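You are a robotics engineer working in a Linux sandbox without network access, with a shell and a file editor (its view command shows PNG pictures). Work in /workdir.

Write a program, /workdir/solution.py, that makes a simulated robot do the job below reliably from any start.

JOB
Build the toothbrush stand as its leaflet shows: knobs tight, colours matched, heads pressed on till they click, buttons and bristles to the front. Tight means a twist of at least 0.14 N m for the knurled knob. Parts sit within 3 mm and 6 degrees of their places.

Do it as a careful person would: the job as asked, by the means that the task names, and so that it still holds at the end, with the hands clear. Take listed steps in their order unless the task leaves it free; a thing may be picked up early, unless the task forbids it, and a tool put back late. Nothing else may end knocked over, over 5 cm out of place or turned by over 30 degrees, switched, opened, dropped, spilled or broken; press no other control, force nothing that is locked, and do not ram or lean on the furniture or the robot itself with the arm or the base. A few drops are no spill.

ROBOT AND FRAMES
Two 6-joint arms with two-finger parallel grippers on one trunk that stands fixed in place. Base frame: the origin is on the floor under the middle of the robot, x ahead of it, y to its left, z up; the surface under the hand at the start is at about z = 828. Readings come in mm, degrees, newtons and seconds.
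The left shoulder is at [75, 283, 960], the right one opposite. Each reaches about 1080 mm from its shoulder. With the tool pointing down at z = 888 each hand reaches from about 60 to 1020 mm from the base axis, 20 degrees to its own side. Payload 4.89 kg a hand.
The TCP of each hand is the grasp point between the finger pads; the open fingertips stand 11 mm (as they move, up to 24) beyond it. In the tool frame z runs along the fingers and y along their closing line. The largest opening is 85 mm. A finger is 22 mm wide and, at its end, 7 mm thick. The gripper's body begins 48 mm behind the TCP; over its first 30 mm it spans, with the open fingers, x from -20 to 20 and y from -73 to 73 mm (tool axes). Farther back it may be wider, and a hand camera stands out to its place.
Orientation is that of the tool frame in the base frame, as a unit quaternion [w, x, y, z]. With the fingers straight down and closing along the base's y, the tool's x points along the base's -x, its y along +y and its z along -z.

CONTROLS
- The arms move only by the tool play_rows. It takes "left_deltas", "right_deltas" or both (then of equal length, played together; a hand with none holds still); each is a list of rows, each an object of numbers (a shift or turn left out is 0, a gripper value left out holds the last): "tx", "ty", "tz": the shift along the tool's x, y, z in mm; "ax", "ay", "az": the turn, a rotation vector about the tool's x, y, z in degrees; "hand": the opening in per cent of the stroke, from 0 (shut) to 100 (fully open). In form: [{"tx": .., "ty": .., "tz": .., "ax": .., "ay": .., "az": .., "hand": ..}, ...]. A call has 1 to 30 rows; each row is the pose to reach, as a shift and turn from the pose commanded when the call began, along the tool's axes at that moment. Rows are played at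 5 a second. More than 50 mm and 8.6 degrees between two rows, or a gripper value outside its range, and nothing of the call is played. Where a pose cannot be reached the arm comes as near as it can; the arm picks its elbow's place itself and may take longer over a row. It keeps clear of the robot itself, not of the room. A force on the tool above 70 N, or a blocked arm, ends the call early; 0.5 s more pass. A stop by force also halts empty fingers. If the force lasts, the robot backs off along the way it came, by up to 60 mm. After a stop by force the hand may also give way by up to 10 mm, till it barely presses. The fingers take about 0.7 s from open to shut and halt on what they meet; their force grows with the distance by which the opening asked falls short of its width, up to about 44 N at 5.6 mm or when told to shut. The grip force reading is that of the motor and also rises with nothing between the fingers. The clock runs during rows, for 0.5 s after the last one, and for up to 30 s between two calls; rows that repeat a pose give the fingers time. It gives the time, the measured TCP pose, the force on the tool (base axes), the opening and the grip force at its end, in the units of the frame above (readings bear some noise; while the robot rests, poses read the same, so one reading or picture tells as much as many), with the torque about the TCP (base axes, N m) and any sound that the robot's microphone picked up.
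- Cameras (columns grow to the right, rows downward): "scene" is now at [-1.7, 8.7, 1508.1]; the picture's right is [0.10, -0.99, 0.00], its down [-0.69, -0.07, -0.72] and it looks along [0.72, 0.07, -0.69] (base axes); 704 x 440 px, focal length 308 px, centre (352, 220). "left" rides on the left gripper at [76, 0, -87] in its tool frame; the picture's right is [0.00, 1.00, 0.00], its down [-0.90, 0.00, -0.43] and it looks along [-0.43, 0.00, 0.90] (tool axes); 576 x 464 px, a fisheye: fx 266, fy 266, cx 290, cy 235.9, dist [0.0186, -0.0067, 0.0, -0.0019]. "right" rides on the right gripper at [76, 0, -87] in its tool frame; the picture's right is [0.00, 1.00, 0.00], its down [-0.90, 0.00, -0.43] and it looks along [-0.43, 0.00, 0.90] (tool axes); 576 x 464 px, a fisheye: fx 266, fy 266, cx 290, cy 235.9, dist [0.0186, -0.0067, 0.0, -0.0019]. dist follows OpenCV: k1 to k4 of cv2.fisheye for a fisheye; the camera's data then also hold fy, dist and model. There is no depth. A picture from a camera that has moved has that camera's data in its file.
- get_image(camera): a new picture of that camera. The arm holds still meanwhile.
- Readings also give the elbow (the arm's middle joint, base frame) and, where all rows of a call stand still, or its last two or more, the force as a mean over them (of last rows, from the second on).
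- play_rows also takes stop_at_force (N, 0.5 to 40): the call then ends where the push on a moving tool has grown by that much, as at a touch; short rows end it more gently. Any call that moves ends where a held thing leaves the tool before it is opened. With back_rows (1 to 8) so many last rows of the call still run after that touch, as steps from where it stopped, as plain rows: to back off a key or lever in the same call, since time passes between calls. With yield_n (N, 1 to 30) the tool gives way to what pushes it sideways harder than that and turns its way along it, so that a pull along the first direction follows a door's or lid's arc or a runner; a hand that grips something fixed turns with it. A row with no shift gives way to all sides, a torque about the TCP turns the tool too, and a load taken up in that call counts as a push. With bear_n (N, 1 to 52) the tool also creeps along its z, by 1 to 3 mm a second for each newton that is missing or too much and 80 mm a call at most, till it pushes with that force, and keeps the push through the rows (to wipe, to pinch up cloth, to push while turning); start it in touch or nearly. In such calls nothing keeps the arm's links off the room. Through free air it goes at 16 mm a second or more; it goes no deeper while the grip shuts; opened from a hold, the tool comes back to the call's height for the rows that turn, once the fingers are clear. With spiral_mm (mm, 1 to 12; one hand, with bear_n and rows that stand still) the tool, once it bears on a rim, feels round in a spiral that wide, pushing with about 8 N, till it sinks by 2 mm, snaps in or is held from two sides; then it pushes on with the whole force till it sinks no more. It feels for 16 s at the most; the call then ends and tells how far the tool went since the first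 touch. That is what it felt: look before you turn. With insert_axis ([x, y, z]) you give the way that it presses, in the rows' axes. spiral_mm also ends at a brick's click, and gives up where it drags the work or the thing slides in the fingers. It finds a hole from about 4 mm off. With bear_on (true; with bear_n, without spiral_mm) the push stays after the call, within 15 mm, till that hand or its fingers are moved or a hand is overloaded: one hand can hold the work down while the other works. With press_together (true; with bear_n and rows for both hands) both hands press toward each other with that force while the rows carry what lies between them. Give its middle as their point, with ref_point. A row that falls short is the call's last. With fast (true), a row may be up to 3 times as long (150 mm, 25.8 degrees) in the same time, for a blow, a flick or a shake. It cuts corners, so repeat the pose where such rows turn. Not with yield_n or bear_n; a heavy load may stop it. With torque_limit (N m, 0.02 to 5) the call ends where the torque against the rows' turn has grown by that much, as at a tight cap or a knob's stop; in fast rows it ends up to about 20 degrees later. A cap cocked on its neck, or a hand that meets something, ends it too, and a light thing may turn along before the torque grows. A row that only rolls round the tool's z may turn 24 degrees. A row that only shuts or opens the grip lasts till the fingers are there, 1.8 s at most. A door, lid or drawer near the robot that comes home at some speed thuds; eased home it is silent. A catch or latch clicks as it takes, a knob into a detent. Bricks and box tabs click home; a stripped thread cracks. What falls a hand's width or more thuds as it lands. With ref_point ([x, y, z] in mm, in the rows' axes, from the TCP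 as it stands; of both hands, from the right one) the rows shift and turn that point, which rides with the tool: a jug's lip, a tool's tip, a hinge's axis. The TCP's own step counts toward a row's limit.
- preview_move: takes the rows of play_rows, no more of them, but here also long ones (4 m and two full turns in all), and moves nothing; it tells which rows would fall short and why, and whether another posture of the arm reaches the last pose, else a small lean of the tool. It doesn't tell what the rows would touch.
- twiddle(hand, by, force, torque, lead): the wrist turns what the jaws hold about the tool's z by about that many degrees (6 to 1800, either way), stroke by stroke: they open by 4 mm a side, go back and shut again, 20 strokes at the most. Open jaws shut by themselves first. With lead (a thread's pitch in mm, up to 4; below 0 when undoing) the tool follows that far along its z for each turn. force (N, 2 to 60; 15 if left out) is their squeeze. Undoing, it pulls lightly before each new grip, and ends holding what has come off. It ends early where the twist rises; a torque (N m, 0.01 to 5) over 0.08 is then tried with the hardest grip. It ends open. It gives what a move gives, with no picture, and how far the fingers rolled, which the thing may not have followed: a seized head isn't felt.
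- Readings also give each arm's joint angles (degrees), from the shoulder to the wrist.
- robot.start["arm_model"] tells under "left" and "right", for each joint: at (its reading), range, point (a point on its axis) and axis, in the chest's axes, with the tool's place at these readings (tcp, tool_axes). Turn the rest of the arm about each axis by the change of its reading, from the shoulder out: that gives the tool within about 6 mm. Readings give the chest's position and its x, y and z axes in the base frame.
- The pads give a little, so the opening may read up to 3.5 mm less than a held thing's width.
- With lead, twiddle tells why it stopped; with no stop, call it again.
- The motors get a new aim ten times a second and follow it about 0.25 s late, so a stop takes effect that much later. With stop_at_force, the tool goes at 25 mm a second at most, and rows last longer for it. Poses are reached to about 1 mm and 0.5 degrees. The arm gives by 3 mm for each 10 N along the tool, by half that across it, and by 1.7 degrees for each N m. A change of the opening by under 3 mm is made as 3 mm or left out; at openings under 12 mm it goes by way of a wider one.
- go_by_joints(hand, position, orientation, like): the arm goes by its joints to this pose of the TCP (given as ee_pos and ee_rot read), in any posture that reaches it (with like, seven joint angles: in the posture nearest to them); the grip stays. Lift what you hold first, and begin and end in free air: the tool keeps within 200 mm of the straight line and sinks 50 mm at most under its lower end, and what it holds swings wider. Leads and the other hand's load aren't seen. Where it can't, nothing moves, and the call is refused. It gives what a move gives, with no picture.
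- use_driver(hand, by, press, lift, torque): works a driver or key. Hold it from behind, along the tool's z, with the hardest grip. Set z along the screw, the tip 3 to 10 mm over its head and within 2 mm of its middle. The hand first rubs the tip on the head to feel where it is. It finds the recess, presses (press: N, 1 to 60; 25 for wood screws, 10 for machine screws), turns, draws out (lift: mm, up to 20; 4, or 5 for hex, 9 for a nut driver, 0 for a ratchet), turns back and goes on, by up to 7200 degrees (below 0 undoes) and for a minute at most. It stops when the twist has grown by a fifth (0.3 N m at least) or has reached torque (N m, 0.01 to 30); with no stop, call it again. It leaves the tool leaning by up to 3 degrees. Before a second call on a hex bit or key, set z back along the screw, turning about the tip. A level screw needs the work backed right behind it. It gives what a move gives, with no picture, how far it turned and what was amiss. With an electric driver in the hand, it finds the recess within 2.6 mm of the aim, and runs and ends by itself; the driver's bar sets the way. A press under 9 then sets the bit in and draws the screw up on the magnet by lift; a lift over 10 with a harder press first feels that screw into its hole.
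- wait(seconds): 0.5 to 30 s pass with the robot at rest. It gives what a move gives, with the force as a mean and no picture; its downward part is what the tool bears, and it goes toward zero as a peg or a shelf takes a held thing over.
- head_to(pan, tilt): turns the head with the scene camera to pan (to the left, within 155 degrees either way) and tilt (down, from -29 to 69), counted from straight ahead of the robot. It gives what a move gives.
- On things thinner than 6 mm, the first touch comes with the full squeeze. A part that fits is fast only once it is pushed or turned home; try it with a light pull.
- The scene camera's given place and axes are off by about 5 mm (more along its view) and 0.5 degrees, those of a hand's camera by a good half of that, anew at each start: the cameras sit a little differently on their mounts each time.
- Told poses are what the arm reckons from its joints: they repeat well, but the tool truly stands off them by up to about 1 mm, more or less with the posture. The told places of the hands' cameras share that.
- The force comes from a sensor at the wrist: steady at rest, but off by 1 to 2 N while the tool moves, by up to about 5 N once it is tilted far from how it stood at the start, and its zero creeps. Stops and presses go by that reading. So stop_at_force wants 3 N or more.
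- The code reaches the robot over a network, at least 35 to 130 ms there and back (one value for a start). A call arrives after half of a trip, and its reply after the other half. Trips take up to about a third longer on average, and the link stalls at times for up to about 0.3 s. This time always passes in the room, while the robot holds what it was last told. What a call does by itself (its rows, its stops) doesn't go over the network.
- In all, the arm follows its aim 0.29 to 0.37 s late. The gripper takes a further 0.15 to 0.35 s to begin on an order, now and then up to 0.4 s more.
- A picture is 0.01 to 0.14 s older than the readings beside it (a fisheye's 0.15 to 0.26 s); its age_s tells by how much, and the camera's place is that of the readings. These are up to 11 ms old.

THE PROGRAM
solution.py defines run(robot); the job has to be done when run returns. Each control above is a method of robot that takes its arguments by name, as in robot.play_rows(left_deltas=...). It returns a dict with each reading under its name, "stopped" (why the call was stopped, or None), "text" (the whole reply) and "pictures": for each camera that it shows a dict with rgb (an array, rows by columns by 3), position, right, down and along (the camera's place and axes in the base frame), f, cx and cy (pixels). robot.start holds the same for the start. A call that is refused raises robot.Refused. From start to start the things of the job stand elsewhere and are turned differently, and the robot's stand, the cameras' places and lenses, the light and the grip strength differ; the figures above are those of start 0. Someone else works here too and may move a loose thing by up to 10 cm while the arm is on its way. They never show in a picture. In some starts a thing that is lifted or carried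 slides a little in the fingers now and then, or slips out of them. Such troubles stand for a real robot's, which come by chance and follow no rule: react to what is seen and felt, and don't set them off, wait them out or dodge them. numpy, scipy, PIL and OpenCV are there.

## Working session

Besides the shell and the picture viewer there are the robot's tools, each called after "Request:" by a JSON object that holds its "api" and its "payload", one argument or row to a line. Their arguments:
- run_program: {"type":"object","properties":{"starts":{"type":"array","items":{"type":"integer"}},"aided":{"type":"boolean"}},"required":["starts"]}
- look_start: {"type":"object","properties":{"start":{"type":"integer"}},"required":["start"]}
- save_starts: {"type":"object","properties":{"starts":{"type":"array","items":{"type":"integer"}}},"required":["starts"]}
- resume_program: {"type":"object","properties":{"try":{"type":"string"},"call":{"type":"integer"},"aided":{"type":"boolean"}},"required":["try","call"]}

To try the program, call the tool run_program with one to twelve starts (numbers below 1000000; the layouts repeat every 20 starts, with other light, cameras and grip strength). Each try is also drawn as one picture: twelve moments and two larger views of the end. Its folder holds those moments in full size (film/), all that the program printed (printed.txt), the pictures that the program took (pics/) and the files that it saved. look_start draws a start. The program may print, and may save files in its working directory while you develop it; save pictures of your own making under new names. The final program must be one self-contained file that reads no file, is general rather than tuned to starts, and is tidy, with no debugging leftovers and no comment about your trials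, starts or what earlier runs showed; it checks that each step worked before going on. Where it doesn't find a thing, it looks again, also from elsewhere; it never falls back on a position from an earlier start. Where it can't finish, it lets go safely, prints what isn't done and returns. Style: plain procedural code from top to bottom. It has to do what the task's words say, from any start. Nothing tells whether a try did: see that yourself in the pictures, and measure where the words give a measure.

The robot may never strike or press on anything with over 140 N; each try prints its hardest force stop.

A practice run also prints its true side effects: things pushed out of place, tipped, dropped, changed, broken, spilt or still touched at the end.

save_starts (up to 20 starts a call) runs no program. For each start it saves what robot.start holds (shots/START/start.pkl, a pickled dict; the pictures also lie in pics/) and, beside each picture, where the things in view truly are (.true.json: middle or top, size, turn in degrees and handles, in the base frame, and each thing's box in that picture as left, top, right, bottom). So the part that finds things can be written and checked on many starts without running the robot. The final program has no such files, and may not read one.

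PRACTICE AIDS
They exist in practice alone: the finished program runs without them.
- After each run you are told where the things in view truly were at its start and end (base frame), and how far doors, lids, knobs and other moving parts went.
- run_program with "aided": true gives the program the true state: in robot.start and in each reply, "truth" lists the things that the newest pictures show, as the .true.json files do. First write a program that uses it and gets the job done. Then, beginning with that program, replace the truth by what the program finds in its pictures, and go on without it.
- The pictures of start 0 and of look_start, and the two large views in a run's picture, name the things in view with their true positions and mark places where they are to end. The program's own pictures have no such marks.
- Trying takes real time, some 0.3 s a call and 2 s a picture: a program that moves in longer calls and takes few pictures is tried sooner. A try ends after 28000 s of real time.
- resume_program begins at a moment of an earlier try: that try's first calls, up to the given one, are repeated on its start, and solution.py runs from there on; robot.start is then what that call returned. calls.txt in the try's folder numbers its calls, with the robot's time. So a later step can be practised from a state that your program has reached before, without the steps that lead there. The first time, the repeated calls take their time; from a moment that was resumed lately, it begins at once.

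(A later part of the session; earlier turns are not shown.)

Request:
{"api": "run_program", "payload": {
  "starts": [139,140,141,142,143,144,148,150,151,152,154,155],
  "aided": true
}}

```text
start 139: the program ran to its end; ended at 932 s after 456 calls; force stops 0; side effects: none; picture: runs/030_start139/film.png
truly, at the start (base frame, mm): toothbrush stand base middle [756.0, 86.0, 876.0], turned -89.0 degrees; spacer tube middle [653.0, 287.0, 859.0], turned -26.0 degrees; spacer tube middle [646.0, 400.0, 859.0], turned 180.0 degrees; bamboo rack plate middle [784.0, 415.0, 850.0], turned -86.0 degrees; rinsing beaker middle [714.0, 376.0, 874.0], turned 91.0 degrees; blue brush handle middle [761.0, -280.0, 907.0], turned -93.0 degrees; pink brush handle middle [768.0, -156.0, 907.0], turned -93.0 degrees; green brush handle middle [758.0, -342.0, 907.0], turned -93.0 degrees; orange brush handle middle [764.0, -218.0, 907.0], turned -93.0 degrees; knurled knob middle [662.0, 436.0, 841.0], turned -86.0 degrees; knurled knob middle [717.0, 440.0, 841.0], turned -86.0 degrees; blue brush head middle [668.0, -213.0, 866.0], turned -93.0 degrees; pink brush head middle [661.0, -337.0, 866.0], turned -93.0 degrees; green brush head middle [671.0, -151.0, 866.0], turned -93.0 degrees; orange brush head middle [664.0, -275.0, 866.0], turned -93.0 degrees; stand parts tray middle [719.0, 410.0, 837.0], turned -86.0 degrees
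truly, at the end (base frame, mm): toothbrush stand base middle [764.0, 87.0, 876.0], turned -88.0 degrees; spacer tube middle [759.0, 229.0, 877.0], turned -28.0 degrees; spacer tube middle [766.0, 17.0, 877.0], turned 128.0 degrees; bamboo rack plate middle [763.0, 123.0, 909.0], turned -88.0 degrees; rinsing beaker middle [768.0, -36.0, 892.0], turned 135.0 degrees; blue brush handle middle [762.0, 190.0, 925.0], turned -88.0 degrees; pink brush handle middle [762.0, 146.0, 925.0], turned -88.0 degrees; green brush handle middle [764.0, 101.0, 925.0], turned -88.0 degrees; orange brush handle middle [766.0, 55.0, 925.0], turned -88.0 degrees; knurled knob middle [766.0, 17.0, 922.0], turned -91.0 degrees; knurled knob middle [760.0, 229.0, 922.0], turned -131.0 degrees; blue brush head middle [760.0, 190.0, 1014.0], turned -88.0 degrees; pink brush head middle [760.0, 146.0, 1014.0], turned -88.0 degrees; green brush head middle [763.0, 101.0, 1014.0], turned -88.0 degrees; orange brush head middle [764.0, 55.0, 1014.0], turned -89.0 degrees
Mishap: the plate does not go into its place
Mishap: the plate is not where it was
The stand is built.

start 140: the program ran to its end; ended at 1849 s after 884 calls; force stops 0; side effects: spectacles was pushed out of place; picture: runs/030_start140/film.png
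truly, at the start (base frame, mm): toothbrush stand base middle [659.0, 78.0, 876.0], turned -86.0 degrees; spacer tube middle [650.0, 508.0, 859.0], turned -160.0 degrees; spacer tube middle [627.0, 396.0, 859.0], turned 177.0 degrees; bamboo rack plate middle [743.0, 390.0, 850.0], turned -94.0 degrees; rinsing beaker middle [632.0, 307.0, 874.0], turned 148.0 degrees; blue brush handle middle [699.0, -291.0, 907.0], turned -88.0 degrees; pink brush handle middle [694.0, -168.0, 907.0], turned -88.0 degrees; green brush handle middle [702.0, -353.0, 907.0], turned -88.0 degrees; orange brush handle middle [696.0, -229.0, 907.0], turned -88.0 degrees; knurled knob middle [625.0, 428.0, 841.0], turned -94.0 degrees; knurled knob middle [680.0, 424.0, 841.0], turned -94.0 degrees; blue brush head middle [599.0, -234.0, 866.0], turned -88.0 degrees; pink brush head middle [605.0, -357.0, 866.0], turned -88.0 degrees; green brush head middle [597.0, -172.0, 866.0], turned -88.0 degrees; orange brush head middle [602.0, -296.0, 866.0], turned -88.0 degrees; toothbrush tray middle [648.0, -263.0, 841.0], turned -88.0 degrees
truly, at the end (base frame, mm): toothbrush stand base middle [597.0, -102.0, 876.0], turned -73.0 degrees; spacer tube middle [557.0, 34.0, 877.0], turned -162.0 degrees; spacer tube middle [618.0, -168.0, 877.0], turned -170.0 degrees; bamboo rack plate middle [588.0, -68.0, 909.0], turned 107.0 degrees; rinsing beaker middle [568.0, 184.0, 28.0], turned 17.0 degrees; blue brush handle middle [568.0, -3.0, 925.0], turned -73.0 degrees; pink brush handle middle [580.0, -46.0, 925.0], turned -72.0 degrees; green brush handle middle [594.0, -89.0, 925.0], turned -75.0 degrees; orange brush handle middle [606.0, -131.0, 925.0], turned -72.0 degrees; knurled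 knob middle [556.0, 34.0, 922.0], turned 129.0 degrees; knurled knob middle [618.0, -169.0, 922.0], turned -168.0 degrees; blue brush head middle [566.0, -4.0, 1014.0], turned -73.0 degrees; pink brush head middle [578.0, -46.0, 1014.0], turned -76.0 degrees; green brush head middle [582.0, -307.0, 866.0], turned -89.0 degrees; orange brush head middle [606.0, -130.0, 1014.0], turned -163.0 degrees; toothbrush tray middle [631.0, -399.0, 841.0], turned -89.0 degrees
truly, parts that move: battery tester test button slides from 0 (shut) to 3 (open) mm: -0 at the start, -0 to -0 on the way, -0 at the end; ultraviolet box start button slides from 0 (shut) to 3 (open) mm: -0 at the start, -0 to -0 on the way, -0 at the end
Mishap: the left hand was stopped: stopped in row 14 (left hand): the held thing left the tool; the commanded pose is now the measured one
Mishap: the fingers missed the plate
Mishap: the knob is not where it was
Mishap: the left hand was stopped: stopped in row 5 (left hand): the force on the tool changed by as much as was asked; the commanded pose now lies on the row's line, as far along as the tool got
Mishap: the left hand was stopped: stopped in row 6 (left hand): the force on the tool changed by as much as was asked; the commanded pose now lies on the row's line, as far along as the tool got
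Mishap: the left hand was stopped: stopped in row 6 (left hand): the force on the tool changed by as much as was asked; the commanded pose now lies on the row's line, as far along as the tool got
Mishap: the left hand was stopped: stopped in row 5 (left hand): the force on the tool changed by as much as was asked; the commanded pose now lies on the row's line, as far along as the tool got
Mishap: the left hand was stopped: stopped in row 5 (left hand): the force on the tool changed by as much as was asked; the commanded pose now lies on the row's line, as far along as the tool got
Mishap: the left hand was stopped: stopped in row 5 (left hand): the force on the tool changed by as much as was asked; the commanded pose now lies on the row's line, as far along as the tool got
Mishap: the knob is not where it was
Mishap: the blue handle is not where it was
Mishap: the pink handle is not where it was
Mishap: the green handle is not where it was
Mishap: the orange handle is not where it was
Mishap: the blue head is not where it was
Mishap: the pink head is not where it was
Mishap: there is no way to take the green head
Mishap: there is no way to take the green head
Mishap: there is no way to take the green head
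Mishap: the orange head is not where it was
Mishap: the beaker is not where it was
Not done: green head, beaker

start 141: the program ran to its end; ended at 377 s after 211 calls; force stops 0; side effects: none; picture: runs/030_start141/film.png
truly, at the start (base frame, mm): toothbrush stand base middle [698.0, 24.0, 876.0], turned -98.0 degrees; spacer tube middle [699.0, 337.0, 859.0], turned -20.0 degrees; spacer tube middle [712.0, 417.0, 859.0], turned -11.0 degrees; bamboo rack plate middle [789.0, 356.0, 850.0], turned -86.0 degrees; rinsing beaker middle [684.0, 266.0, 874.0], turned 55.0 degrees; blue brush handle middle [755.0, -346.0, 907.0], turned -91.0 degrees; pink brush handle middle [756.0, -222.0, 907.0], turned -91.0 degrees; green brush handle middle [754.0, -408.0, 907.0], turned -91.0 degrees; orange brush handle middle [756.0, -284.0, 907.0], turned -91.0 degrees; knurled knob middle [674.0, 394.0, 841.0], turned 22.0 degrees; knurled knob middle [722.0, 382.0, 841.0], turned -86.0 degrees; blue brush head middle [659.0, -282.0, 866.0], turned -91.0 degrees; pink brush head middle [657.0, -406.0, 866.0], turned -91.0 degrees; green brush head middle [659.0, -220.0, 866.0], turned -91.0 degrees; orange brush head middle [658.0, -344.0, 866.0], turned -91.0 degrees; stand parts tray middle [724.0, 352.0, 837.0], turned -86.0 degrees
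truly, at the end (base frame, mm): toothbrush stand base middle [678.0, 31.0, 876.0], turned -89.0 degrees; spacer tube middle [679.0, -39.0, 877.0], turned -33.0 degrees; spacer tube middle [677.0, 173.0, 877.0], turned 6.0 degrees; bamboo rack plate middle [659.0, 61.0, 874.0], turned -85.0 degrees; rinsing beaker middle [690.0, 258.0, 874.0], turned 52.0 degrees; blue brush handle middle [755.0, -346.0, 907.0], turned -91.0 degrees; pink brush handle middle [756.0, -222.0, 907.0], turned -91.0 degrees; green brush handle middle [754.0, -408.0, 907.0], turned -91.0 degrees; orange brush handle middle [756.0, -284.0, 907.0], turned -91.0 degrees; knurled knob middle [683.0, 387.0, 841.0], turned 21.0 degrees; knurled knob middle [731.0, 374.0, 841.0], turned -88.0 degrees; blue brush head middle [659.0, -282.0, 866.0], turned -91.0 degrees; pink brush head middle [657.0, -406.0, 866.0], turned -91.0 degrees; green brush head middle [659.0, -220.0, 866.0], turned -91.0 degrees; orange brush head middle [658.0, -344.0, 866.0], turned -91.0 degrees
truly, parts that move: ultraviolet box lid turns from 0 (shut) to 100 (open) degrees: -0 at the start, -0 to -0 on the way, -0 at the end; ultraviolet box start button slides from 0 (shut) to 3 (open) mm: -0 at the start, -0 to -0 on the way, -0 at the end
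Mishap: the plate is not seen to be home
Not done: plate, knob, knob, blue handle, pink handle, green handle, orange handle, blue head, pink head, green head, orange head, beaker

start 142: the program ran to its end; ended at 465 s after 270 calls; force stops 0; side effects: none; picture: runs/030_start142/film.png
truly, at the start (base frame, mm): toothbrush stand base middle [778.0, 24.0, 876.0], turned -88.0 degrees; spacer tube middle [696.0, 457.0, 859.0], turned -92.0 degrees; spacer tube middle [777.0, 463.0, 859.0], turned -164.0 degrees; bamboo rack plate middle [835.0, 358.0, 850.0], turned -88.0 degrees; rinsing beaker middle [713.0, 313.0, 874.0], turned -47.0 degrees; blue brush handle middle [810.0, -336.0, 907.0], turned -92.0 degrees; pink brush handle middle [814.0, -212.0, 907.0], turned -92.0 degrees; green brush handle middle [808.0, -398.0, 907.0], turned -92.0 degrees; orange brush handle middle [812.0, -274.0, 907.0], turned -92.0 degrees; knurled knob middle [714.0, 383.0, 841.0], turned -88.0 degrees; knurled knob middle [769.0, 386.0, 841.0], turned -88.0 degrees; blue brush head middle [715.0, -271.0, 866.0], turned -92.0 degrees; pink brush head middle [711.0, -395.0, 866.0], turned -92.0 degrees; green brush head middle [717.0, -209.0, 866.0], turned -92.0 degrees; orange brush head middle [713.0, -333.0, 866.0], turned -92.0 degrees; toothbrush tray middle [761.0, -304.0, 841.0], turned -92.0 degrees
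truly, at the end (base frame, mm): toothbrush stand base middle [752.0, 24.0, 875.0], turned -3.0 degrees; spacer tube middle [611.0, 32.0, 875.0], turned 2.0 degrees; spacer tube middle [822.0, 21.0, 877.0], turned -55.0 degrees; bamboo rack plate middle [704.0, -90.0, 852.0], turned -30.0 degrees; rinsing beaker middle [697.0, -136.0, 27.0], turned 153.0 degrees; blue brush handle middle [810.0, -336.0, 907.0], turned -92.0 degrees; pink brush handle middle [814.0, -212.0, 907.0], turned -92.0 degrees; green brush handle middle [808.0, -398.0, 907.0], turned -92.0 degrees; orange brush handle middle [812.0, -274.0, 907.0], turned -92.0 degrees; knurled knob middle [727.0, 378.0, 841.0], turned -89.0 degrees; knurled knob middle [782.0, 379.0, 841.0], turned -89.0 degrees; blue brush head middle [715.0, -271.0, 866.0], turned -92.0 degrees; pink brush head middle [711.0, -395.0, 866.0], turned -92.0 degrees; green brush head middle [717.0, -209.0, 866.0], turned -92.0 degrees; orange brush head middle [713.0, -333.0, 866.0], turned -92.0 degrees
truly, parts that move: ultraviolet box start button slides from 0 (shut) to 3 (open) mm: -0 at the start, -0 to -0 on the way, -0 at the end; ultraviolet box lid turns from 0 (shut) to 100 (open) degrees: -0 at the start, -0 to -0 on the way, -0 at the end
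Mishap: the plate does not go into its place
Mishap: the plate is not where it was
Not done: plate, knob, knob, blue handle, pink handle, green handle, orange handle, blue head, pink head, green head, orange head, beaker

start 143: the program ran to its end; ended at 881 s after 380 calls; force stops 0; side effects: none; picture: runs/030_start143/film.png
truly, at the start (base frame, mm): toothbrush stand base middle [663.0, 84.0, 876.0], turned -100.0 degrees; spacer tube middle [581.0, 507.0, 859.0], turned -170.0 degrees; spacer tube middle [527.0, 470.0, 859.0], turned 162.0 degrees; bamboo rack plate middle [682.0, 411.0, 850.0], turned -86.0 degrees; rinsing beaker middle [610.0, 336.0, 874.0], turned 62.0 degrees; blue brush handle middle [668.0, -275.0, 907.0], turned -94.0 degrees; pink brush handle middle [677.0, -152.0, 907.0], turned -94.0 degrees; green brush handle middle [664.0, -337.0, 907.0], turned -94.0 degrees; orange brush handle middle [672.0, -213.0, 907.0], turned -94.0 degrees; knurled knob middle [560.0, 432.0, 841.0], turned -86.0 degrees; knurled knob middle [615.0, 436.0, 841.0], turned -86.0 degrees; blue brush head middle [576.0, -207.0, 866.0], turned -94.0 degrees; pink brush head middle [567.0, -330.0, 866.0], turned -94.0 degrees; green brush head middle [580.0, -145.0, 866.0], turned -94.0 degrees; orange brush head middle [571.0, -268.0, 866.0], turned -94.0 degrees; toothbrush tray middle [620.0, -241.0, 841.0], turned -94.0 degrees
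truly, at the end (base frame, mm): toothbrush stand base middle [663.0, 83.0, 876.0], turned -100.0 degrees; spacer tube middle [686.0, 223.0, 877.0], turned -170.0 degrees; spacer tube middle [651.0, 14.0, 877.0], turned 164.0 degrees; bamboo rack plate middle [669.0, 118.0, 909.0], turned -100.0 degrees; rinsing beaker middle [642.0, -38.0, 892.0], turned 92.0 degrees; blue brush handle middle [680.0, 184.0, 925.0], turned -100.0 degrees; pink brush handle middle [673.0, 140.0, 925.0], turned -100.0 degrees; green brush handle middle [665.0, 96.0, 925.0], turned -99.0 degrees; orange brush handle middle [658.0, 51.0, 925.0], turned -100.0 degrees; knurled knob middle [651.0, 14.0, 922.0], turned -99.0 degrees; knurled knob middle [687.0, 223.0, 922.0], turned -85.0 degrees; blue brush head middle [679.0, 185.0, 1014.0], turned -100.0 degrees; pink brush head middle [671.0, 140.0, 1014.0], turned -100.0 degrees; green brush head middle [663.0, 96.0, 1014.0], turned -100.0 degrees; orange brush head middle [656.0, 51.0, 1014.0], turned -100.0 degrees; stand parts tray middle [622.0, 406.0, 837.0], turned -86.0 degrees
Mishap: the left hand was stopped: stopped in row 3 (left hand): the held thing left the tool; the commanded pose is now the measured one
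Mishap: the knob is not where it was
The stand is built.

start 144: the program ran to its end; ended at 403 s after 237 calls; force stops 0; side effects: none; picture: runs/030_start144/film.png
truly, at the start (base frame, mm): toothbrush stand base middle [840.0, -65.0, 876.0], turned -97.0 degrees; spacer tube middle [723.0, 373.0, 859.0], turned 148.0 degrees; spacer tube middle [784.0, 355.0, 859.0], turned -117.0 degrees; bamboo rack plate middle [873.0, 252.0, 850.0], turned -92.0 degrees; rinsing beaker middle [781.0, 157.0, 874.0], turned -8.0 degrees; blue brush handle middle [871.0, -433.0, 907.0], turned -88.0 degrees; pink brush handle middle [868.0, -309.0, 907.0], turned -88.0 degrees; green brush handle middle [873.0, -495.0, 907.0], turned -88.0 degrees; orange brush handle middle [869.0, -371.0, 907.0], turned -88.0 degrees; knurled knob middle [760.0, 266.0, 841.0], turned -27.0 degrees; knurled knob middle [806.0, 270.0, 841.0], turned 80.0 degrees; blue brush head middle [773.0, -374.0, 866.0], turned -88.0 degrees; pink brush head middle [776.0, -498.0, 866.0], turned -88.0 degrees; green brush head middle [771.0, -312.0, 866.0], turned -88.0 degrees; orange brush head middle [774.0, -436.0, 866.0], turned -88.0 degrees; toothbrush tray middle [820.0, -403.0, 841.0], turned -88.0 degrees
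truly, at the end (base frame, mm): toothbrush stand base middle [843.0, -66.0, 876.0], turned -98.0 degrees; spacer tube middle [834.0, -135.0, 877.0], turned 124.0 degrees; spacer tube middle [863.0, 75.0, 877.0], turned -100.0 degrees; bamboo rack plate middle [837.0, -32.0, 874.0], turned -98.0 degrees; rinsing beaker middle [781.0, 157.0, 874.0], turned -8.0 degrees; blue brush handle middle [871.0, -433.0, 907.0], turned -88.0 degrees; pink brush handle middle [868.0, -309.0, 907.0], turned -88.0 degrees; green brush handle middle [873.0, -495.0, 907.0], turned -88.0 degrees; orange brush handle middle [869.0, -371.0, 907.0], turned -88.0 degrees; knurled knob middle [760.0, 266.0, 841.0], turned -27.0 degrees; knurled knob middle [805.0, 270.0, 841.0], turned 80.0 degrees; blue brush head middle [773.0, -374.0, 866.0], turned -88.0 degrees; pink brush head middle [776.0, -498.0, 866.0], turned -88.0 degrees; green brush head middle [771.0, -312.0, 866.0], turned -88.0 degrees; orange brush head middle [774.0, -436.0, 866.0], turned -88.0 degrees
truly, parts that move: ultraviolet box lid turns from 0 (shut) to 100 (open) degrees: -0 at the start, -0 to -0 on the way, -0 at the end
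Mishap: the plate is not seen to be home
Not done: plate, knob, knob, blue handle, pink handle, green handle, orange handle, blue head, pink head, green head, orange head, beaker

start 148: the program ran to its end; ended at 86 s after 50 calls; force stops 0; side effects: none; picture: runs/030_start148/film.png
truly, at the start (base frame, mm): toothbrush stand base middle [658.0, -12.0, 876.0], turned -87.0 degrees; spacer tube middle [593.0, 428.0, 859.0], turned 13.0 degrees; spacer tube middle [586.0, 298.0, 859.0], turned 62.0 degrees; bamboo rack plate middle [730.0, 320.0, 850.0], turned -85.0 degrees; rinsing beaker middle [633.0, 233.0, 874.0], turned -14.0 degrees; blue brush handle middle [702.0, -382.0, 907.0], turned -96.0 degrees; pink brush handle middle [716.0, -259.0, 907.0], turned -96.0 degrees; green brush handle middle [696.0, -444.0, 907.0], turned -96.0 degrees; orange brush handle middle [709.0, -321.0, 907.0], turned -96.0 degrees; knurled knob middle [608.0, 340.0, 841.0], turned -85.0 degrees; knurled knob middle [663.0, 345.0, 841.0], turned -85.0 degrees; blue brush head middle [612.0, -310.0, 866.0], turned -96.0 degrees; pink brush head middle [599.0, -433.0, 866.0], turned -96.0 degrees; green brush head middle [619.0, -248.0, 866.0], turned -96.0 degrees; orange brush head middle [606.0, -372.0, 866.0], turned -96.0 degrees; stand parts tray middle [666.0, 315.0, 837.0], turned -85.0 degrees
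truly, at the end (base frame, mm): toothbrush stand base middle [658.0, -12.0, 876.0], turned -87.0 degrees; spacer tube middle [593.0, 428.0, 859.0], turned 13.0 degrees; spacer tube middle [586.0, 298.0, 859.0], turned 62.0 degrees; bamboo rack plate middle [730.0, 320.0, 850.0], turned -85.0 degrees; rinsing beaker middle [633.0, 233.0, 874.0], turned -14.0 degrees; blue brush handle middle [702.0, -382.0, 907.0], turned -96.0 degrees; pink brush handle middle [716.0, -259.0, 907.0], turned -96.0 degrees; green brush handle middle [696.0, -444.0, 907.0], turned -96.0 degrees; orange brush handle middle [709.0, -321.0, 907.0], turned -96.0 degrees; knurled knob middle [608.0, 340.0, 841.0], turned -85.0 degrees; knurled knob middle [663.0, 345.0, 841.0], turned -85.0 degrees; blue brush head middle [612.0, -310.0, 866.0], turned -96.0 degrees; pink brush head middle [599.0, -433.0, 866.0], turned -96.0 degrees; green brush head middle [619.0, -248.0, 866.0], turned -96.0 degrees; orange brush head middle [606.0, -372.0, 866.0], turned -96.0 degrees; toothbrush tray middle [656.0, -346.0, 841.0], turned -96.0 degrees
Stopped: the base could not be measured
Not done: spacer, spacer, plate, knob, knob, blue handle, pink handle, green handle, orange handle, blue head, pink head, green head, orange head, beaker

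start 150: the program ran to its end; ended at 959 s after 468 calls; force stops 0; side effects: none; picture: runs/030_start150/film.png
truly, at the start (base frame, mm): toothbrush stand base middle [697.0, 88.0, 876.0], turned -90.0 degrees; spacer tube middle [624.0, 465.0, 859.0], turned -120.0 degrees; spacer tube middle [716.0, 520.0, 859.0], turned 86.0 degrees; bamboo rack plate middle [775.0, 403.0, 850.0], turned -90.0 degrees; rinsing beaker middle [679.0, 312.0, 874.0], turned 40.0 degrees; blue brush handle middle [762.0, -291.0, 907.0], turned -95.0 degrees; pink brush handle middle [773.0, -167.0, 907.0], turned -95.0 degrees; green brush handle middle [757.0, -353.0, 907.0], turned -95.0 degrees; orange brush handle middle [768.0, -229.0, 907.0], turned -95.0 degrees; knurled knob middle [655.0, 432.0, 841.0], turned -90.0 degrees; knurled knob middle [710.0, 433.0, 841.0], turned -90.0 degrees; blue brush head middle [671.0, -221.0, 866.0], turned -95.0 degrees; pink brush head middle [661.0, -345.0, 866.0], turned -95.0 degrees; green brush head middle [676.0, -159.0, 866.0], turned -95.0 degrees; orange brush head middle [666.0, -283.0, 866.0], turned -95.0 degrees; stand parts tray middle [710.0, 403.0, 837.0], turned -90.0 degrees
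truly, at the end (base frame, mm): toothbrush stand base middle [703.0, 86.0, 876.0], turned -93.0 degrees; spacer tube middle [710.0, 228.0, 877.0], turned -130.0 degrees; spacer tube middle [700.0, 16.0, 877.0], turned 40.0 degrees; bamboo rack plate middle [705.0, 121.0, 909.0], turned -93.0 degrees; rinsing beaker middle [697.0, -37.0, 892.0], turned 70.0 degrees; blue brush handle middle [708.0, 188.0, 925.0], turned -93.0 degrees; pink brush handle middle [706.0, 143.0, 925.0], turned -93.0 degrees; green brush handle middle [704.0, 98.0, 925.0], turned -91.0 degrees; orange brush handle middle [702.0, 53.0, 925.0], turned -92.0 degrees; knurled knob middle [700.0, 16.0, 922.0], turned -91.0 degrees; knurled knob middle [710.0, 227.0, 922.0], turned -89.0 degrees; blue brush head middle [706.0, 188.0, 1014.0], turned -93.0 degrees; pink brush head middle [704.0, 143.0, 1014.0], turned -93.0 degrees; green brush head middle [702.0, 99.0, 1014.0], turned -93.0 degrees; orange brush head middle [700.0, 53.0, 1014.0], turned -93.0 degrees
Mishap: the spacer is not where it was
Mishap: the plate does not go into its place
Mishap: the left hand was stopped: stopped in row 5 (left hand): the held thing left the tool; the commanded pose is now the measured one
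The stand is built.

start 151: the program ran to its end; ended at 1363 s after 653 calls; force stops 0; side effects: none; picture: runs/030_start151/film.png
truly, at the start (base frame, mm): toothbrush stand base middle [775.0, -31.0, 876.0], turned -92.0 degrees; spacer tube middle [680.0, 395.0, 859.0], turned -86.0 degrees; spacer tube middle [730.0, 406.0, 859.0], turned 13.0 degrees; bamboo rack plate middle [826.0, 289.0, 850.0], turned -94.0 degrees; rinsing beaker middle [726.0, 232.0, 874.0], turned -94.0 degrees; blue brush handle middle [811.0, -399.0, 907.0], turned -90.0 degrees; pink brush handle middle [812.0, -275.0, 907.0], turned -90.0 degrees; green brush handle middle [811.0, -461.0, 907.0], turned -90.0 degrees; orange brush handle middle [811.0, -337.0, 907.0], turned -90.0 degrees; knurled knob middle [709.0, 328.0, 841.0], turned -94.0 degrees; knurled knob middle [764.0, 324.0, 841.0], turned -94.0 degrees; blue brush head middle [714.0, -336.0, 866.0], turned -90.0 degrees; pink brush head middle [714.0, -460.0, 866.0], turned -90.0 degrees; green brush head middle [715.0, -274.0, 866.0], turned -90.0 degrees; orange brush head middle [714.0, -398.0, 866.0], turned -90.0 degrees; stand parts tray middle [761.0, 294.0, 837.0], turned -94.0 degrees
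truly, at the end (base frame, mm): toothbrush stand base middle [773.0, -32.0, 876.0], turned -92.0 degrees; spacer tube middle [770.0, -102.0, 877.0], turned -91.0 degrees; spacer tube middle [778.0, 110.0, 877.0], turned 12.0 degrees; bamboo rack plate middle [774.0, 3.0, 909.0], turned -92.0 degrees; rinsing beaker middle [768.0, -155.0, 892.0], turned -82.0 degrees; blue brush handle middle [777.0, 70.0, 925.0], turned -92.0 degrees; pink brush handle middle [775.0, 26.0, 925.0], turned -91.0 degrees; green brush handle middle [773.0, -19.0, 925.0], turned -92.0 degrees; orange brush handle middle [771.0, -64.0, 925.0], turned -93.0 degrees; knurled knob middle [778.0, 110.0, 922.0], turned -91.0 degrees; knurled knob middle [770.0, -102.0, 922.0], turned -99.0 degrees; blue brush head middle [775.0, 70.0, 1014.0], turned -92.0 degrees; pink brush head middle [773.0, 26.0, 1014.0], turned -92.0 degrees; green brush head middle [771.0, -19.0, 1014.0], turned -92.0 degrees; orange brush head middle [770.0, -64.0, 1014.0], turned -92.0 degrees
Mishap: the spacer does not go into its place
Mishap: the left hand was stopped: stopped in row 6 (left hand): the held thing left the tool; the commanded pose is now the measured one
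Mishap: the fingers missed the plate
Mishap: the fingers missed the plate
Mishap: the fingers missed the plate
Mishap: the left hand was stopped: stopped in row 20 (left hand): the held thing left the tool; the commanded pose is now the measured one
Mishap: the fingers missed the plate
Mishap: the knob is not where it was
The stand is built.

start 152: the program ran to its end; ended at 988 s after 435 calls; force stops 0; side effects: none; picture: runs/030_start152/film.png
truly, at the start (base frame, mm): toothbrush stand base middle [643.0, 29.0, 876.0], turned -84.0 degrees; spacer tube middle [599.0, 323.0, 859.0], turned 39.0 degrees; spacer tube middle [625.0, 284.0, 859.0], turned 123.0 degrees; bamboo rack plate middle [685.0, 343.0, 850.0], turned -94.0 degrees; rinsing beaker middle [555.0, 261.0, 874.0], turned 151.0 degrees; blue brush handle middle [671.0, -329.0, 907.0], turned -90.0 degrees; pink brush handle middle [671.0, -205.0, 907.0], turned -90.0 degrees; green brush handle middle [670.0, -391.0, 907.0], turned -90.0 degrees; orange brush handle middle [671.0, -267.0, 907.0], turned -90.0 degrees; knurled knob middle [568.0, 382.0, 841.0], turned -94.0 degrees; knurled knob middle [623.0, 378.0, 841.0], turned -94.0 degrees; blue brush head middle [574.0, -267.0, 866.0], turned -90.0 degrees; pink brush head middle [573.0, -391.0, 866.0], turned -90.0 degrees; green brush head middle [574.0, -205.0, 866.0], turned -90.0 degrees; orange brush head middle [574.0, -329.0, 866.0], turned -90.0 degrees; toothbrush tray middle [621.0, -298.0, 841.0], turned -90.0 degrees
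truly, at the end (base frame, mm): toothbrush stand base middle [643.0, 30.0, 876.0], turned -84.0 degrees; spacer tube middle [650.0, -40.0, 877.0], turned 51.0 degrees; spacer tube middle [628.0, 170.0, 877.0], turned 125.0 degrees; bamboo rack plate middle [639.0, 65.0, 909.0], turned -84.0 degrees; blue brush handle middle [633.0, 133.0, 925.0], turned -84.0 degrees; pink brush handle middle [637.0, 88.0, 925.0], turned -84.0 degrees; green brush handle middle [641.0, 43.0, 925.0], turned -85.0 degrees; orange brush handle middle [647.0, -1.0, 925.0], turned -85.0 degrees; knurled knob middle [650.0, -40.0, 922.0], turned -98.0 degrees; knurled knob middle [628.0, 171.0, 922.0], turned -94.0 degrees; blue brush head middle [631.0, 132.0, 1014.0], turned -84.0 degrees; pink brush head middle [635.0, 88.0, 1014.0], turned -84.0 degrees; green brush head middle [639.0, 43.0, 1014.0], turned -84.0 degrees; orange brush head middle [645.0, -1.0, 1014.0], turned -84.0 degrees; stand parts tray middle [625.0, 348.0, 837.0], turned -94.0 degrees; toothbrush tray middle [621.0, -298.0, 841.0], turned -90.0 degrees
truly, parts that move: battery tester test button slides from 0 (shut) to 3 (open) mm: -0 at the start, -0 to -0 on the way, -0 at the end; ultraviolet box lid turns from 0 (shut) to 100 (open) degrees: -0 at the start, -0 to -0 on the way, -0 at the end; ultraviolet box start button slides from 0 (shut) to 3 (open) mm: -0 at the start, -0 to -0 on the way, -0 at the end
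Mishap: the left hand was stopped: stopped in row 3 (left hand): the held thing left the tool; the commanded pose is now the measured one
Mishap: the orange handle is not where it was
Mishap: the beaker is not where it was
Not done: beaker

start 154: the program ran to its end; ended at 566 s after 331 calls; force stops 1, the hardest at 78 N; side effects: none; picture: runs/030_start154/film.png
truly, at the start (base frame, mm): toothbrush stand base middle [667.0, 31.0, 876.0], turned -101.0 degrees; spacer tube middle [588.0, 278.0, 859.0], turned -157.0 degrees; spacer tube middle [621.0, 439.0, 859.0], turned -12.0 degrees; bamboo rack plate middle [743.0, 356.0, 850.0], turned -92.0 degrees; rinsing beaker middle [646.0, 294.0, 874.0], turned -92.0 degrees; blue brush handle middle [714.0, -321.0, 907.0], turned -90.0 degrees; pink brush handle middle [714.0, -197.0, 907.0], turned -90.0 degrees; green brush handle middle [714.0, -383.0, 907.0], turned -90.0 degrees; orange brush handle middle [714.0, -259.0, 907.0], turned -90.0 degrees; knurled knob middle [606.0, 390.0, 841.0], turned -96.0 degrees; knurled knob middle [679.0, 388.0, 841.0], turned -92.0 degrees; blue brush head middle [617.0, -259.0, 866.0], turned -90.0 degrees; pink brush head middle [617.0, -383.0, 866.0], turned -90.0 degrees; green brush head middle [617.0, -197.0, 866.0], turned -90.0 degrees; orange brush head middle [617.0, -321.0, 866.0], turned -90.0 degrees; toothbrush tray middle [664.0, -290.0, 841.0], turned -90.0 degrees
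truly, at the end (base frame, mm): toothbrush stand base middle [643.0, 60.0, 876.0], turned -141.0 degrees; spacer tube middle [589.0, 15.0, 877.0], turned 173.0 degrees; spacer tube middle [753.0, 151.0, 878.0], turned -42.0 degrees; bamboo rack plate middle [640.0, 133.0, 845.0], turned -141.0 degrees; rinsing beaker middle [670.0, 290.0, 874.0], turned -100.0 degrees; blue brush handle middle [714.0, -321.0, 907.0], turned -90.0 degrees; pink brush handle middle [714.0, -197.0, 907.0], turned -90.0 degrees; green brush handle middle [714.0, -383.0, 907.0], turned -90.0 degrees; orange brush handle middle [714.0, -259.0, 907.0], turned -90.0 degrees; knurled knob middle [630.0, 390.0, 841.0], turned -95.0 degrees; knurled knob middle [703.0, 387.0, 841.0], turned -93.0 degrees; blue brush head middle [617.0, -259.0, 866.0], turned -90.0 degrees; pink brush head middle [617.0, -383.0, 866.0], turned -90.0 degrees; green brush head middle [617.0, -197.0, 866.0], turned -90.0 degrees; orange brush head middle [617.0, -321.0, 866.0], turned -90.0 degrees; toothbrush tray middle [664.0, -290.0, 841.0], turned -90.0 degrees
truly, parts that move: ultraviolet box lid turns from 0 (shut) to 100 (open) degrees: -0 at the start, -0 to -0 on the way, -0 at the end; ultraviolet box start button slides from 0 (shut) to 3 (open) mm: -0 at the start, -0 to -0 on the way, -0 at the end
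Mishap: the spacer does not go into its place
Mishap: the left hand was stopped: stopped in row 16 (left hand): the force on the tool passed its limit at 78 N (the readings are from after the stop); the commanded pose is now the measured one
Mishap: the spacer is not where it was
Mishap: the plate is not seen to be home
Mishap: there is no way to take the plate
Mishap: there is no way to take the plate
Not done: plate, knob, knob, blue handle, pink handle, green handle, orange handle, blue head, pink head, green head, orange head, beaker

start 155: the program ran to its end; ended at 751 s after 331 calls; force stops 0; side effects: none; picture: runs/030_start155/film.png
truly, at the start (base frame, mm): toothbrush stand base middle [679.0, 28.0, 876.0], turned -87.0 degrees; spacer tube middle [569.0, 345.0, 859.0], turned 95.0 degrees; spacer tube middle [586.0, 459.0, 859.0], turned 166.0 degrees; bamboo rack plate middle [717.0, 344.0, 850.0], turned -94.0 degrees; rinsing beaker middle [646.0, 277.0, 874.0], turned -94.0 degrees; blue brush handle middle [714.0, -321.0, 907.0], turned -90.0 degrees; pink brush handle middle [714.0, -197.0, 907.0], turned -90.0 degrees; green brush handle middle [714.0, -383.0, 907.0], turned -90.0 degrees; orange brush handle middle [714.0, -259.0, 907.0], turned -90.0 degrees; knurled knob middle [599.0, 383.0, 841.0], turned -94.0 degrees; knurled knob middle [654.0, 379.0, 841.0], turned -94.0 degrees; blue brush head middle [617.0, -259.0, 866.0], turned -90.0 degrees; pink brush head middle [617.0, -383.0, 866.0], turned -90.0 degrees; green brush head middle [617.0, -197.0, 866.0], turned -90.0 degrees; orange brush head middle [617.0, -321.0, 866.0], turned -90.0 degrees; stand parts tray middle [652.0, 349.0, 837.0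], turned -94.0 degrees
truly, at the end (base frame, mm): toothbrush stand base middle [679.0, 27.0, 876.0], turned -87.0 degrees; spacer tube middle [683.0, -42.0, 877.0], turned 90.0 degrees; spacer tube middle [672.0, 169.0, 877.0], turned 168.0 degrees; bamboo rack plate middle [677.0, 62.0, 909.0], turned -87.0 degrees; rinsing beaker middle [685.0, -96.0, 892.0], turned -50.0 degrees; blue brush handle middle [673.0, 130.0, 925.0], turned -87.0 degrees; pink brush handle middle [676.0, 86.0, 925.0], turned -88.0 degrees; green brush handle middle [678.0, 40.0, 925.0], turned -87.0 degrees; orange brush handle middle [680.0, -5.0, 925.0], turned -88.0 degrees; knurled knob middle [683.0, -43.0, 922.0], turned -93.0 degrees; knurled knob middle [672.0, 169.0, 922.0], turned -95.0 degrees; blue brush head middle [671.0, 130.0, 1014.0], turned -87.0 degrees; pink brush head middle [674.0, 86.0, 1014.0], turned -87.0 degrees; green brush head middle [676.0, 40.0, 1014.0], turned -87.0 degrees; orange brush head middle [678.0, -5.0, 1014.0], turned -87.0 degrees; stand parts tray middle [652.0, 349.0, 837.0], turned -94.0 degrees
The stand is built.
```

```bash
cd /workdir; for s in 139 141 144; do echo "=== $s"; awk '/INSTALL plate/{f=1} /RECOVER/{if(f)exit} f' runs/030_start$s/out.txt | cut -c1-175 | head -16; done
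```

```text
=== 139
 135.3 INSTALL plate 0.0 cpu 9
 135.3  plan ('left', [781.0, 460.0, 869.0, -86.0, 0.0], -89, [755.0, 122.0, 905.0], 0)
 140.0  find plate True [783.7, 414.7, 846.3] err [-0.3, -0.3, 0.3] yaw 0.2 lean 0.1/0 0.91(155) v30
 140.0  find beaker False [714.2, 375.6, 831.9] err [0.2, -0.4, 0.4] yaw 179.0 lean 0.0/0  v30
 145.0  took True [781.2, 459.4, 869.1, -85.8, 0.1] F=[0.0, -0.4, 0.2] op=48.0
 152.5  deeper [-44.6, -1.3, 28.0] [767.7, 458.4, 874.2, -85.8, 0.2] F=[1.3, -0.2, 28.6] op=24.3
 164.8  stand False [754.8, 121.6, 850.4] -88.56 0.00(0)
 171.0  stand True [753.4, 122.2, 850.4] -87.81 0.84(162) 0.84(162)
 177.4  stand True [753.3, 121.9, 850.4] -87.93 1.00(156)
 177.4  grip [-44.6, -1.3, 28.0] err [-1.5, 0.9, 5.7] yaw 0.5 lean 0.4/90 0.00(0) v33
 183.3  poise miss [-0.9, 0.1, 3.3] [753.6, 166.5, 952.5, -87.5, -0.2] F=[-16.3, -5.1, 23.6] op=8.0
 184.3  down 3 N left 5.5 [753.6, 166.6, 952.2, -87.7, -0.3] F=[-5.7, 1.3, 3.6] op=8.0
 184.3  grip [-44.6, -1.3, 28.0] err [-1.2, 1.8, -0.6] yaw 0.3 lean 0.5/89 0.00(0) v34
 189.9  poise miss [-0.3, -0.6, 0.5] [753.6, 167.1, 955.5, -88.1, 0.1] F=[-0.3, -0.1, -0.1] op=8.0
 191.2  down 3 N left 5.2 [753.4, 166.7, 952.1, -88.1, -0.2] F=[-0.4, -0.1, 0.8] op=8.0
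 191.2  grip [-44.6, -1.3, 28.0] err [-1.6, 2.0, -0.8] yaw -0.0 lean 0.4/90 0.00(0) v35
=== 141
 144.7 INSTALL plate 0.0 cpu 9
 144.7  plan ('left', [789.0, 355.0, 869.0, 93.0, -0.0], 82, [703.0, 59.0, 906.0], 0)
 149.2  find plate True [788.7, 355.7, 846.8] err [-0.3, -0.2, 0.8] yaw -0.7 lean 0.4/0 0.87(163) v30
 149.2  find beaker True [682.2, 265.7, 832.4] err [-1.8, -0.3, 0.9] yaw -145.0 lean 0.0/0 0.73(56) v30
 154.9  took True [788.2, 355.3, 869.6, 93.2, -0.2] F=[0.2, 0.7, 0.2] op=48.0
 162.8  deeper [-0.3, 1.6, 28.2] [775.1, 354.7, 874.5, 93.2, -0.2] F=[0.9, 0.4, 27.0] op=25.0
 172.4  stand False [703.0, 58.8, 850.9] -98.22 0.00(0)
 177.9  stand True [658.0, 63.6, 850.9] -84.26 0.00(0) 0.84(162)
 183.4  stand True [658.6, 63.1, 850.9] -84.2 0.99(187)
 183.4  grip [-0.3, 1.6, 28.2] err [-2.4, -2.4, 18.6] yaw 0.1 lean 0.5/92 0.00(0) v33
 190.3  poise miss [-0.1, -0.3, -0.2] [660.3, 63.2, 956.8, 95.6, 0.1] F=[-4.7, 1.4, 0.1] op=8.3
 191.6  down 3 N left 4.9 [659.7, 62.4, 952.5, 95.3, 0.2] F=[-1.5, 0.8, -1.2] op=8.3
 191.6  grip [-0.3, 1.6, 28.2] err [-0.0, -1.5, 18.3] yaw 0.4 lean 0.9/87 0.07(8) v34
 196.4  poise miss [0.2, -0.2, -0.2] [660.2, 63.1, 956.8, 95.4, -0.0] F=[-3.9, -1.8, -0.2] op=8.3
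 197.6  down 3 N left 3.5 [660.7, 63.8, 951.1, 95.1, -0.1] F=[-2.2, 1.0, -0.9] op=8.3
 197.6  grip [-0.3, 1.6, 28.2] err [-0.2, -2.0, 18.0] yaw 1.2 lean 0.4/87 0.10(12) v35
=== 144
 139.6 INSTALL plate 0.0 cpu 11
 139.6  plan ('left', [874.0, 299.0, 869.0, 88.0, 10.0], 83, [844.0, -30.0, 905.0], 0)
 145.2  find plate True [872.9, 251.9, 846.8] err [-0.1, -0.0, 0.8] yaw 0.5 lean 0.1/0 0.91(160) v30
 145.2  find beaker False [782.7, 155.0, 831.8] err [1.7, -2.0, 0.3] yaw -82.0 lean 0.0/0  v30
 150.9  took True [874.0, 298.6, 868.6, 88.5, 9.9] F=[0.0, 1.3, -0.4] op=48.1
 157.8  deeper [42.7, -0.0, 21.2] [859.0, 298.8, 860.7, 88.4, 10.3] F=[1.2, 1.1, 3.1] op=47.2
 166.8  stand True [844.2, -29.9, 850.3] -96.97 1.00(179)
 166.8  grip [40.9, -1.1, 27.3] err [1.4, -0.1, 0.8] yaw 0.2 lean 0.4/23 0.37(57) v31
 171.6  poise miss [0.0, -0.4, 0.2] [848.6, 15.3, 947.4, 82.9, 10.0] F=[0.4, 0.7, -1.1] op=47.2
 173.0  down 3 N left 1.6 [849.0, 15.4, 940.1, 83.0, 10.2] F=[1.2, 0.5, 0.5] op=47.2
 173.0  grip [40.6, -0.4, 35.0] err [0.8, -0.5, -7.2] yaw -0.5 lean 0.6/23 0.35(56) v32
 174.2  down 4 N left 9.6 [849.0, 15.2, 939.2, 83.2, 10.2] F=[0.7, 0.4, 1.5] op=47.2
 176.5  down 9 N left 9.6 [849.0, 15.3, 939.1, 83.2, 10.3] F=[0.2, 0.6, 1.3] op=47.2
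 178.9  poise miss [-0.2, -0.0, -0.2] [849.2, 16.2, 955.0, 83.5, 10.6] F=[0.8, 0.3, -0.7] op=47.2
 180.2  down 3 N left 0.0 [849.1, 16.2, 945.8, 83.5, 10.6] F=[0.4, 0.6, -1.3] op=47.2
 180.2  grip [39.8, -0.3, 36.3] err [0.3, -0.4, -8.5] yaw 0.0 lean 0.8/23 0.32(52) v33
```

```bash
cd /workdir && cat runs/030_start148/out.txt | cut -c1-200;  for s in 140 143 150 151 152; do echo "=== $s"; grep -B7 -m1 "held thing left" runs/030_start$s/out.txt | cut -c1-175; grep -A3 -m1 "held thing left" runs/030_start$s/out.txt | grep RECOVER; done
```

```text
  29.5 mount right False [0.0, 0.0, 0.0, 0.0, 0.0, 0.0] [657.0, 38.0, 850.5] -88.0
  55.5 mount right False [0.0, 0.0, 0.0, 0.0, 0.0, 0.0] [657.0, 38.0, 850.5] -88.0
  81.6 mount right False [0.0, 0.0, 0.0, 0.0, 0.0, 0.0] [657.0, 38.0, 850.5] -88.0
  81.6 PRINT Stopped: the base could not be measured
  85.7 PRINT Not done: spacer, spacer, plate, knob, knob, blue handle, pink handle, green handle, orange handle, blue head, pink head, green head, orange head, beaker
  85.7 END
=== 140
 138.8  plan ('left', [742.0, 390.0, 869.0, -94.0, -0.0], -86, [656.0, 113.0, 905.0], 0)
 142.9  find plate True [742.2, 389.6, 846.6] err [-0.8, -0.4, 0.6] yaw 0.2 lean 0.1/0 0.87(164) v30
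 142.9  find beaker False [631.1, 306.9, 831.9] err [-0.9, -0.1, 0.4] yaw 122.0 lean 0.0/0  v30
 148.3  took True [742.0, 389.5, 869.0, -94.1, -0.1] F=[-0.1, 0.0, 0.9] op=48.0
 155.2  deeper [-0.0, -1.7, 27.7] [728.7, 390.2, 874.9, -94.1, 0.2] F=[0.6, 0.5, 29.1] op=24.1
 165.4  stand False [655.7, 113.5, 850.4] -86.16 0.00(0)
 170.7  stand True [609.5, -64.1, 850.4] -80.4 0.00(0) 1.00(192)
 175.4     > play_rows ['stopped in row 14 (left hand): the held thing left the tool; the commanded pose is now the measured one']
 175.4 RECOVER [553.4, -49.9, 965.7, -74.2, -2.5] F=[-0.4, 0.1, 0.8] op=0.0
=== 143
 142.4  inspect spacer True True [-0.0, 0.4, 0.0] err [0.4, 0.1, 1.2] yaw 97.5 lean 0.0/0 z -0.2 0.69(33) v29
 142.4 INSTALL plate 0.0 cpu 10
 142.4  plan ('left', [682.0, 411.0, 869.0, 94.0, -0.0], 81, [669.0, 119.0, 906.0], 0)
 147.3  find plate True [682.1, 410.7, 846.9] err [0.1, -0.2, 0.9] yaw 0.2 lean 0.2/0 0.95(179) v30
 147.3  find beaker True [609.7, 336.3, 832.2] err [-0.3, 0.3, 0.7] yaw -152.0 lean 0.0/0 0.81(74) v30
 153.2  took True [682.1, 411.1, 869.1, 94.5, -0.1] F=[0.5, -0.7, 0.6] op=47.9
 161.2  deeper [0.3, 3.9, 25.9] [670.9, 409.9, 873.1, 94.5, -0.3] F=[7.8, 0.2, 24.9] op=25.5
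 173.0     > play_rows ['stopped in row 3 (left hand): the held thing left the tool; the commanded pose is now the measured one']
 173.0 RECOVER [628.5, 129.7, 973.6, 80.5, -0.2] F=[1.2, -0.8, 0.4] op=0.0
=== 150
 318.8  find beaker True [702.0, 309.1, 832.7] err [0.0, -1.9, 1.2] yaw -130.0 lean 0.0/0 0.72(55) v57
 318.8  took False [751.2, 394.4, 902.0, -29.5, -0.1] F=[-0.8, 0.9, 0.2] op=66.3
 318.8  plan ('left', [763.0, 414.0, 872.0, -38.0, 1.0], -93, [705.0, 122.0, 906.0], 0)
 320.3  find plate True [762.7, 414.7, 849.3] err [-0.2, 0.7, 1.3] yaw 0.2 lean 0.7/5 0.45(85) v58
 320.3  find beaker True [702.0, 309.8, 832.7] err [-0.0, -1.2, 1.2] yaw -130.0 lean 0.0/0 0.80(63) v58
 325.9  took True [763.2, 414.3, 872.1, -37.7, 0.6] F=[-0.4, 0.2, -0.4] op=48.4
 325.9  deeper [0.4, 0.0, 22.8] [763.2, 414.3, 872.1, -37.7, 0.6] F=[-0.4, 0.2, -0.4] op=48.4
 331.4     > play_rows ['stopped in row 5 (left hand): the held thing left the tool; the commanded pose is now the measured one']
 331.4 RECOVER [729.4, 415.1, 941.4, -37.7, 0.5] F=[0.2, -0.1, -0.5] op=36.3
=== 151
 323.0  inspect spacer True True [-0.4, 0.1, 0.0] err [0.2, 0.1, 1.2] yaw -1.2 lean 0.0/0 z -0.4 0.79(38) v40
 323.0 INSTALL plate 0.0 cpu 14
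 323.0  plan ('left', [826.0, 289.0, 869.0, 85.0, 0.0], 88, [775.0, 4.0, 906.0], 0)
 328.0  find plate True [826.3, 289.3, 846.9] err [0.3, 0.3, 0.9] yaw -0.6 lean 0.1/0 0.95(179) v41
 328.0  find beaker True [725.4, 232.3, 832.2] err [-0.6, 0.3, 0.7] yaw 4.0 lean 0.0/0 0.90(82) v41
 333.6  took True [826.2, 289.0, 869.5, 85.7, 0.1] F=[-1.0, 0.5, 1.2] op=48.1
 340.9  deeper [-0.2, 1.9, 28.6] [813.5, 290.1, 875.7, 85.9, 0.0] F=[3.1, -0.5, 28.8] op=21.7
 342.3     > play_rows ['stopped in row 6 (left hand): the held thing left the tool; the commanded pose is now the measured one']
 342.3 RECOVER [810.9, 290.4, 895.2, 85.8, 0.1] F=[-0.1, -0.1, 0.3] op=0.0
=== 152
 143.4  find plate True [685.3, 343.0, 846.3] err [0.3, 0.0, 0.3] yaw -0.1 lean 0.2/0 0.90(170) v30
 143.4  find beaker True [553.8, 259.7, 831.4] err [-1.2, -1.3, -0.1] yaw 119.0 lean 0.0/0 0.78(25) v30
 149.0  took True [685.3, 343.2, 869.4, -94.0, -0.3] F=[0.9, -0.8, 2.5] op=48.0
 157.0  deeper [-0.1, -3.3, 25.8] [673.7, 343.5, 872.1, -94.0, -0.1] F=[4.7, -3.1, 25.7] op=26.4
 167.6     > play_rows ['heard: thud, thud']
 167.6  stand True [638.8, 64.9, 849.9] -84.21 1.00(192)
 167.6  grip [-0.1, -3.3, 25.8] err [-0.4, 0.3, 21.4] yaw 0.4 lean 0.5/83 0.05(6) v31
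 169.4     > play_rows ['stopped in row 3 (left hand): the held thing left the tool; the commanded pose is now the measured one']
 169.4 RECOVER [641.5, 65.9, 962.4, -84.0, -0.4] F=[-0.1, -1.5, 0.3] op=0.0
```

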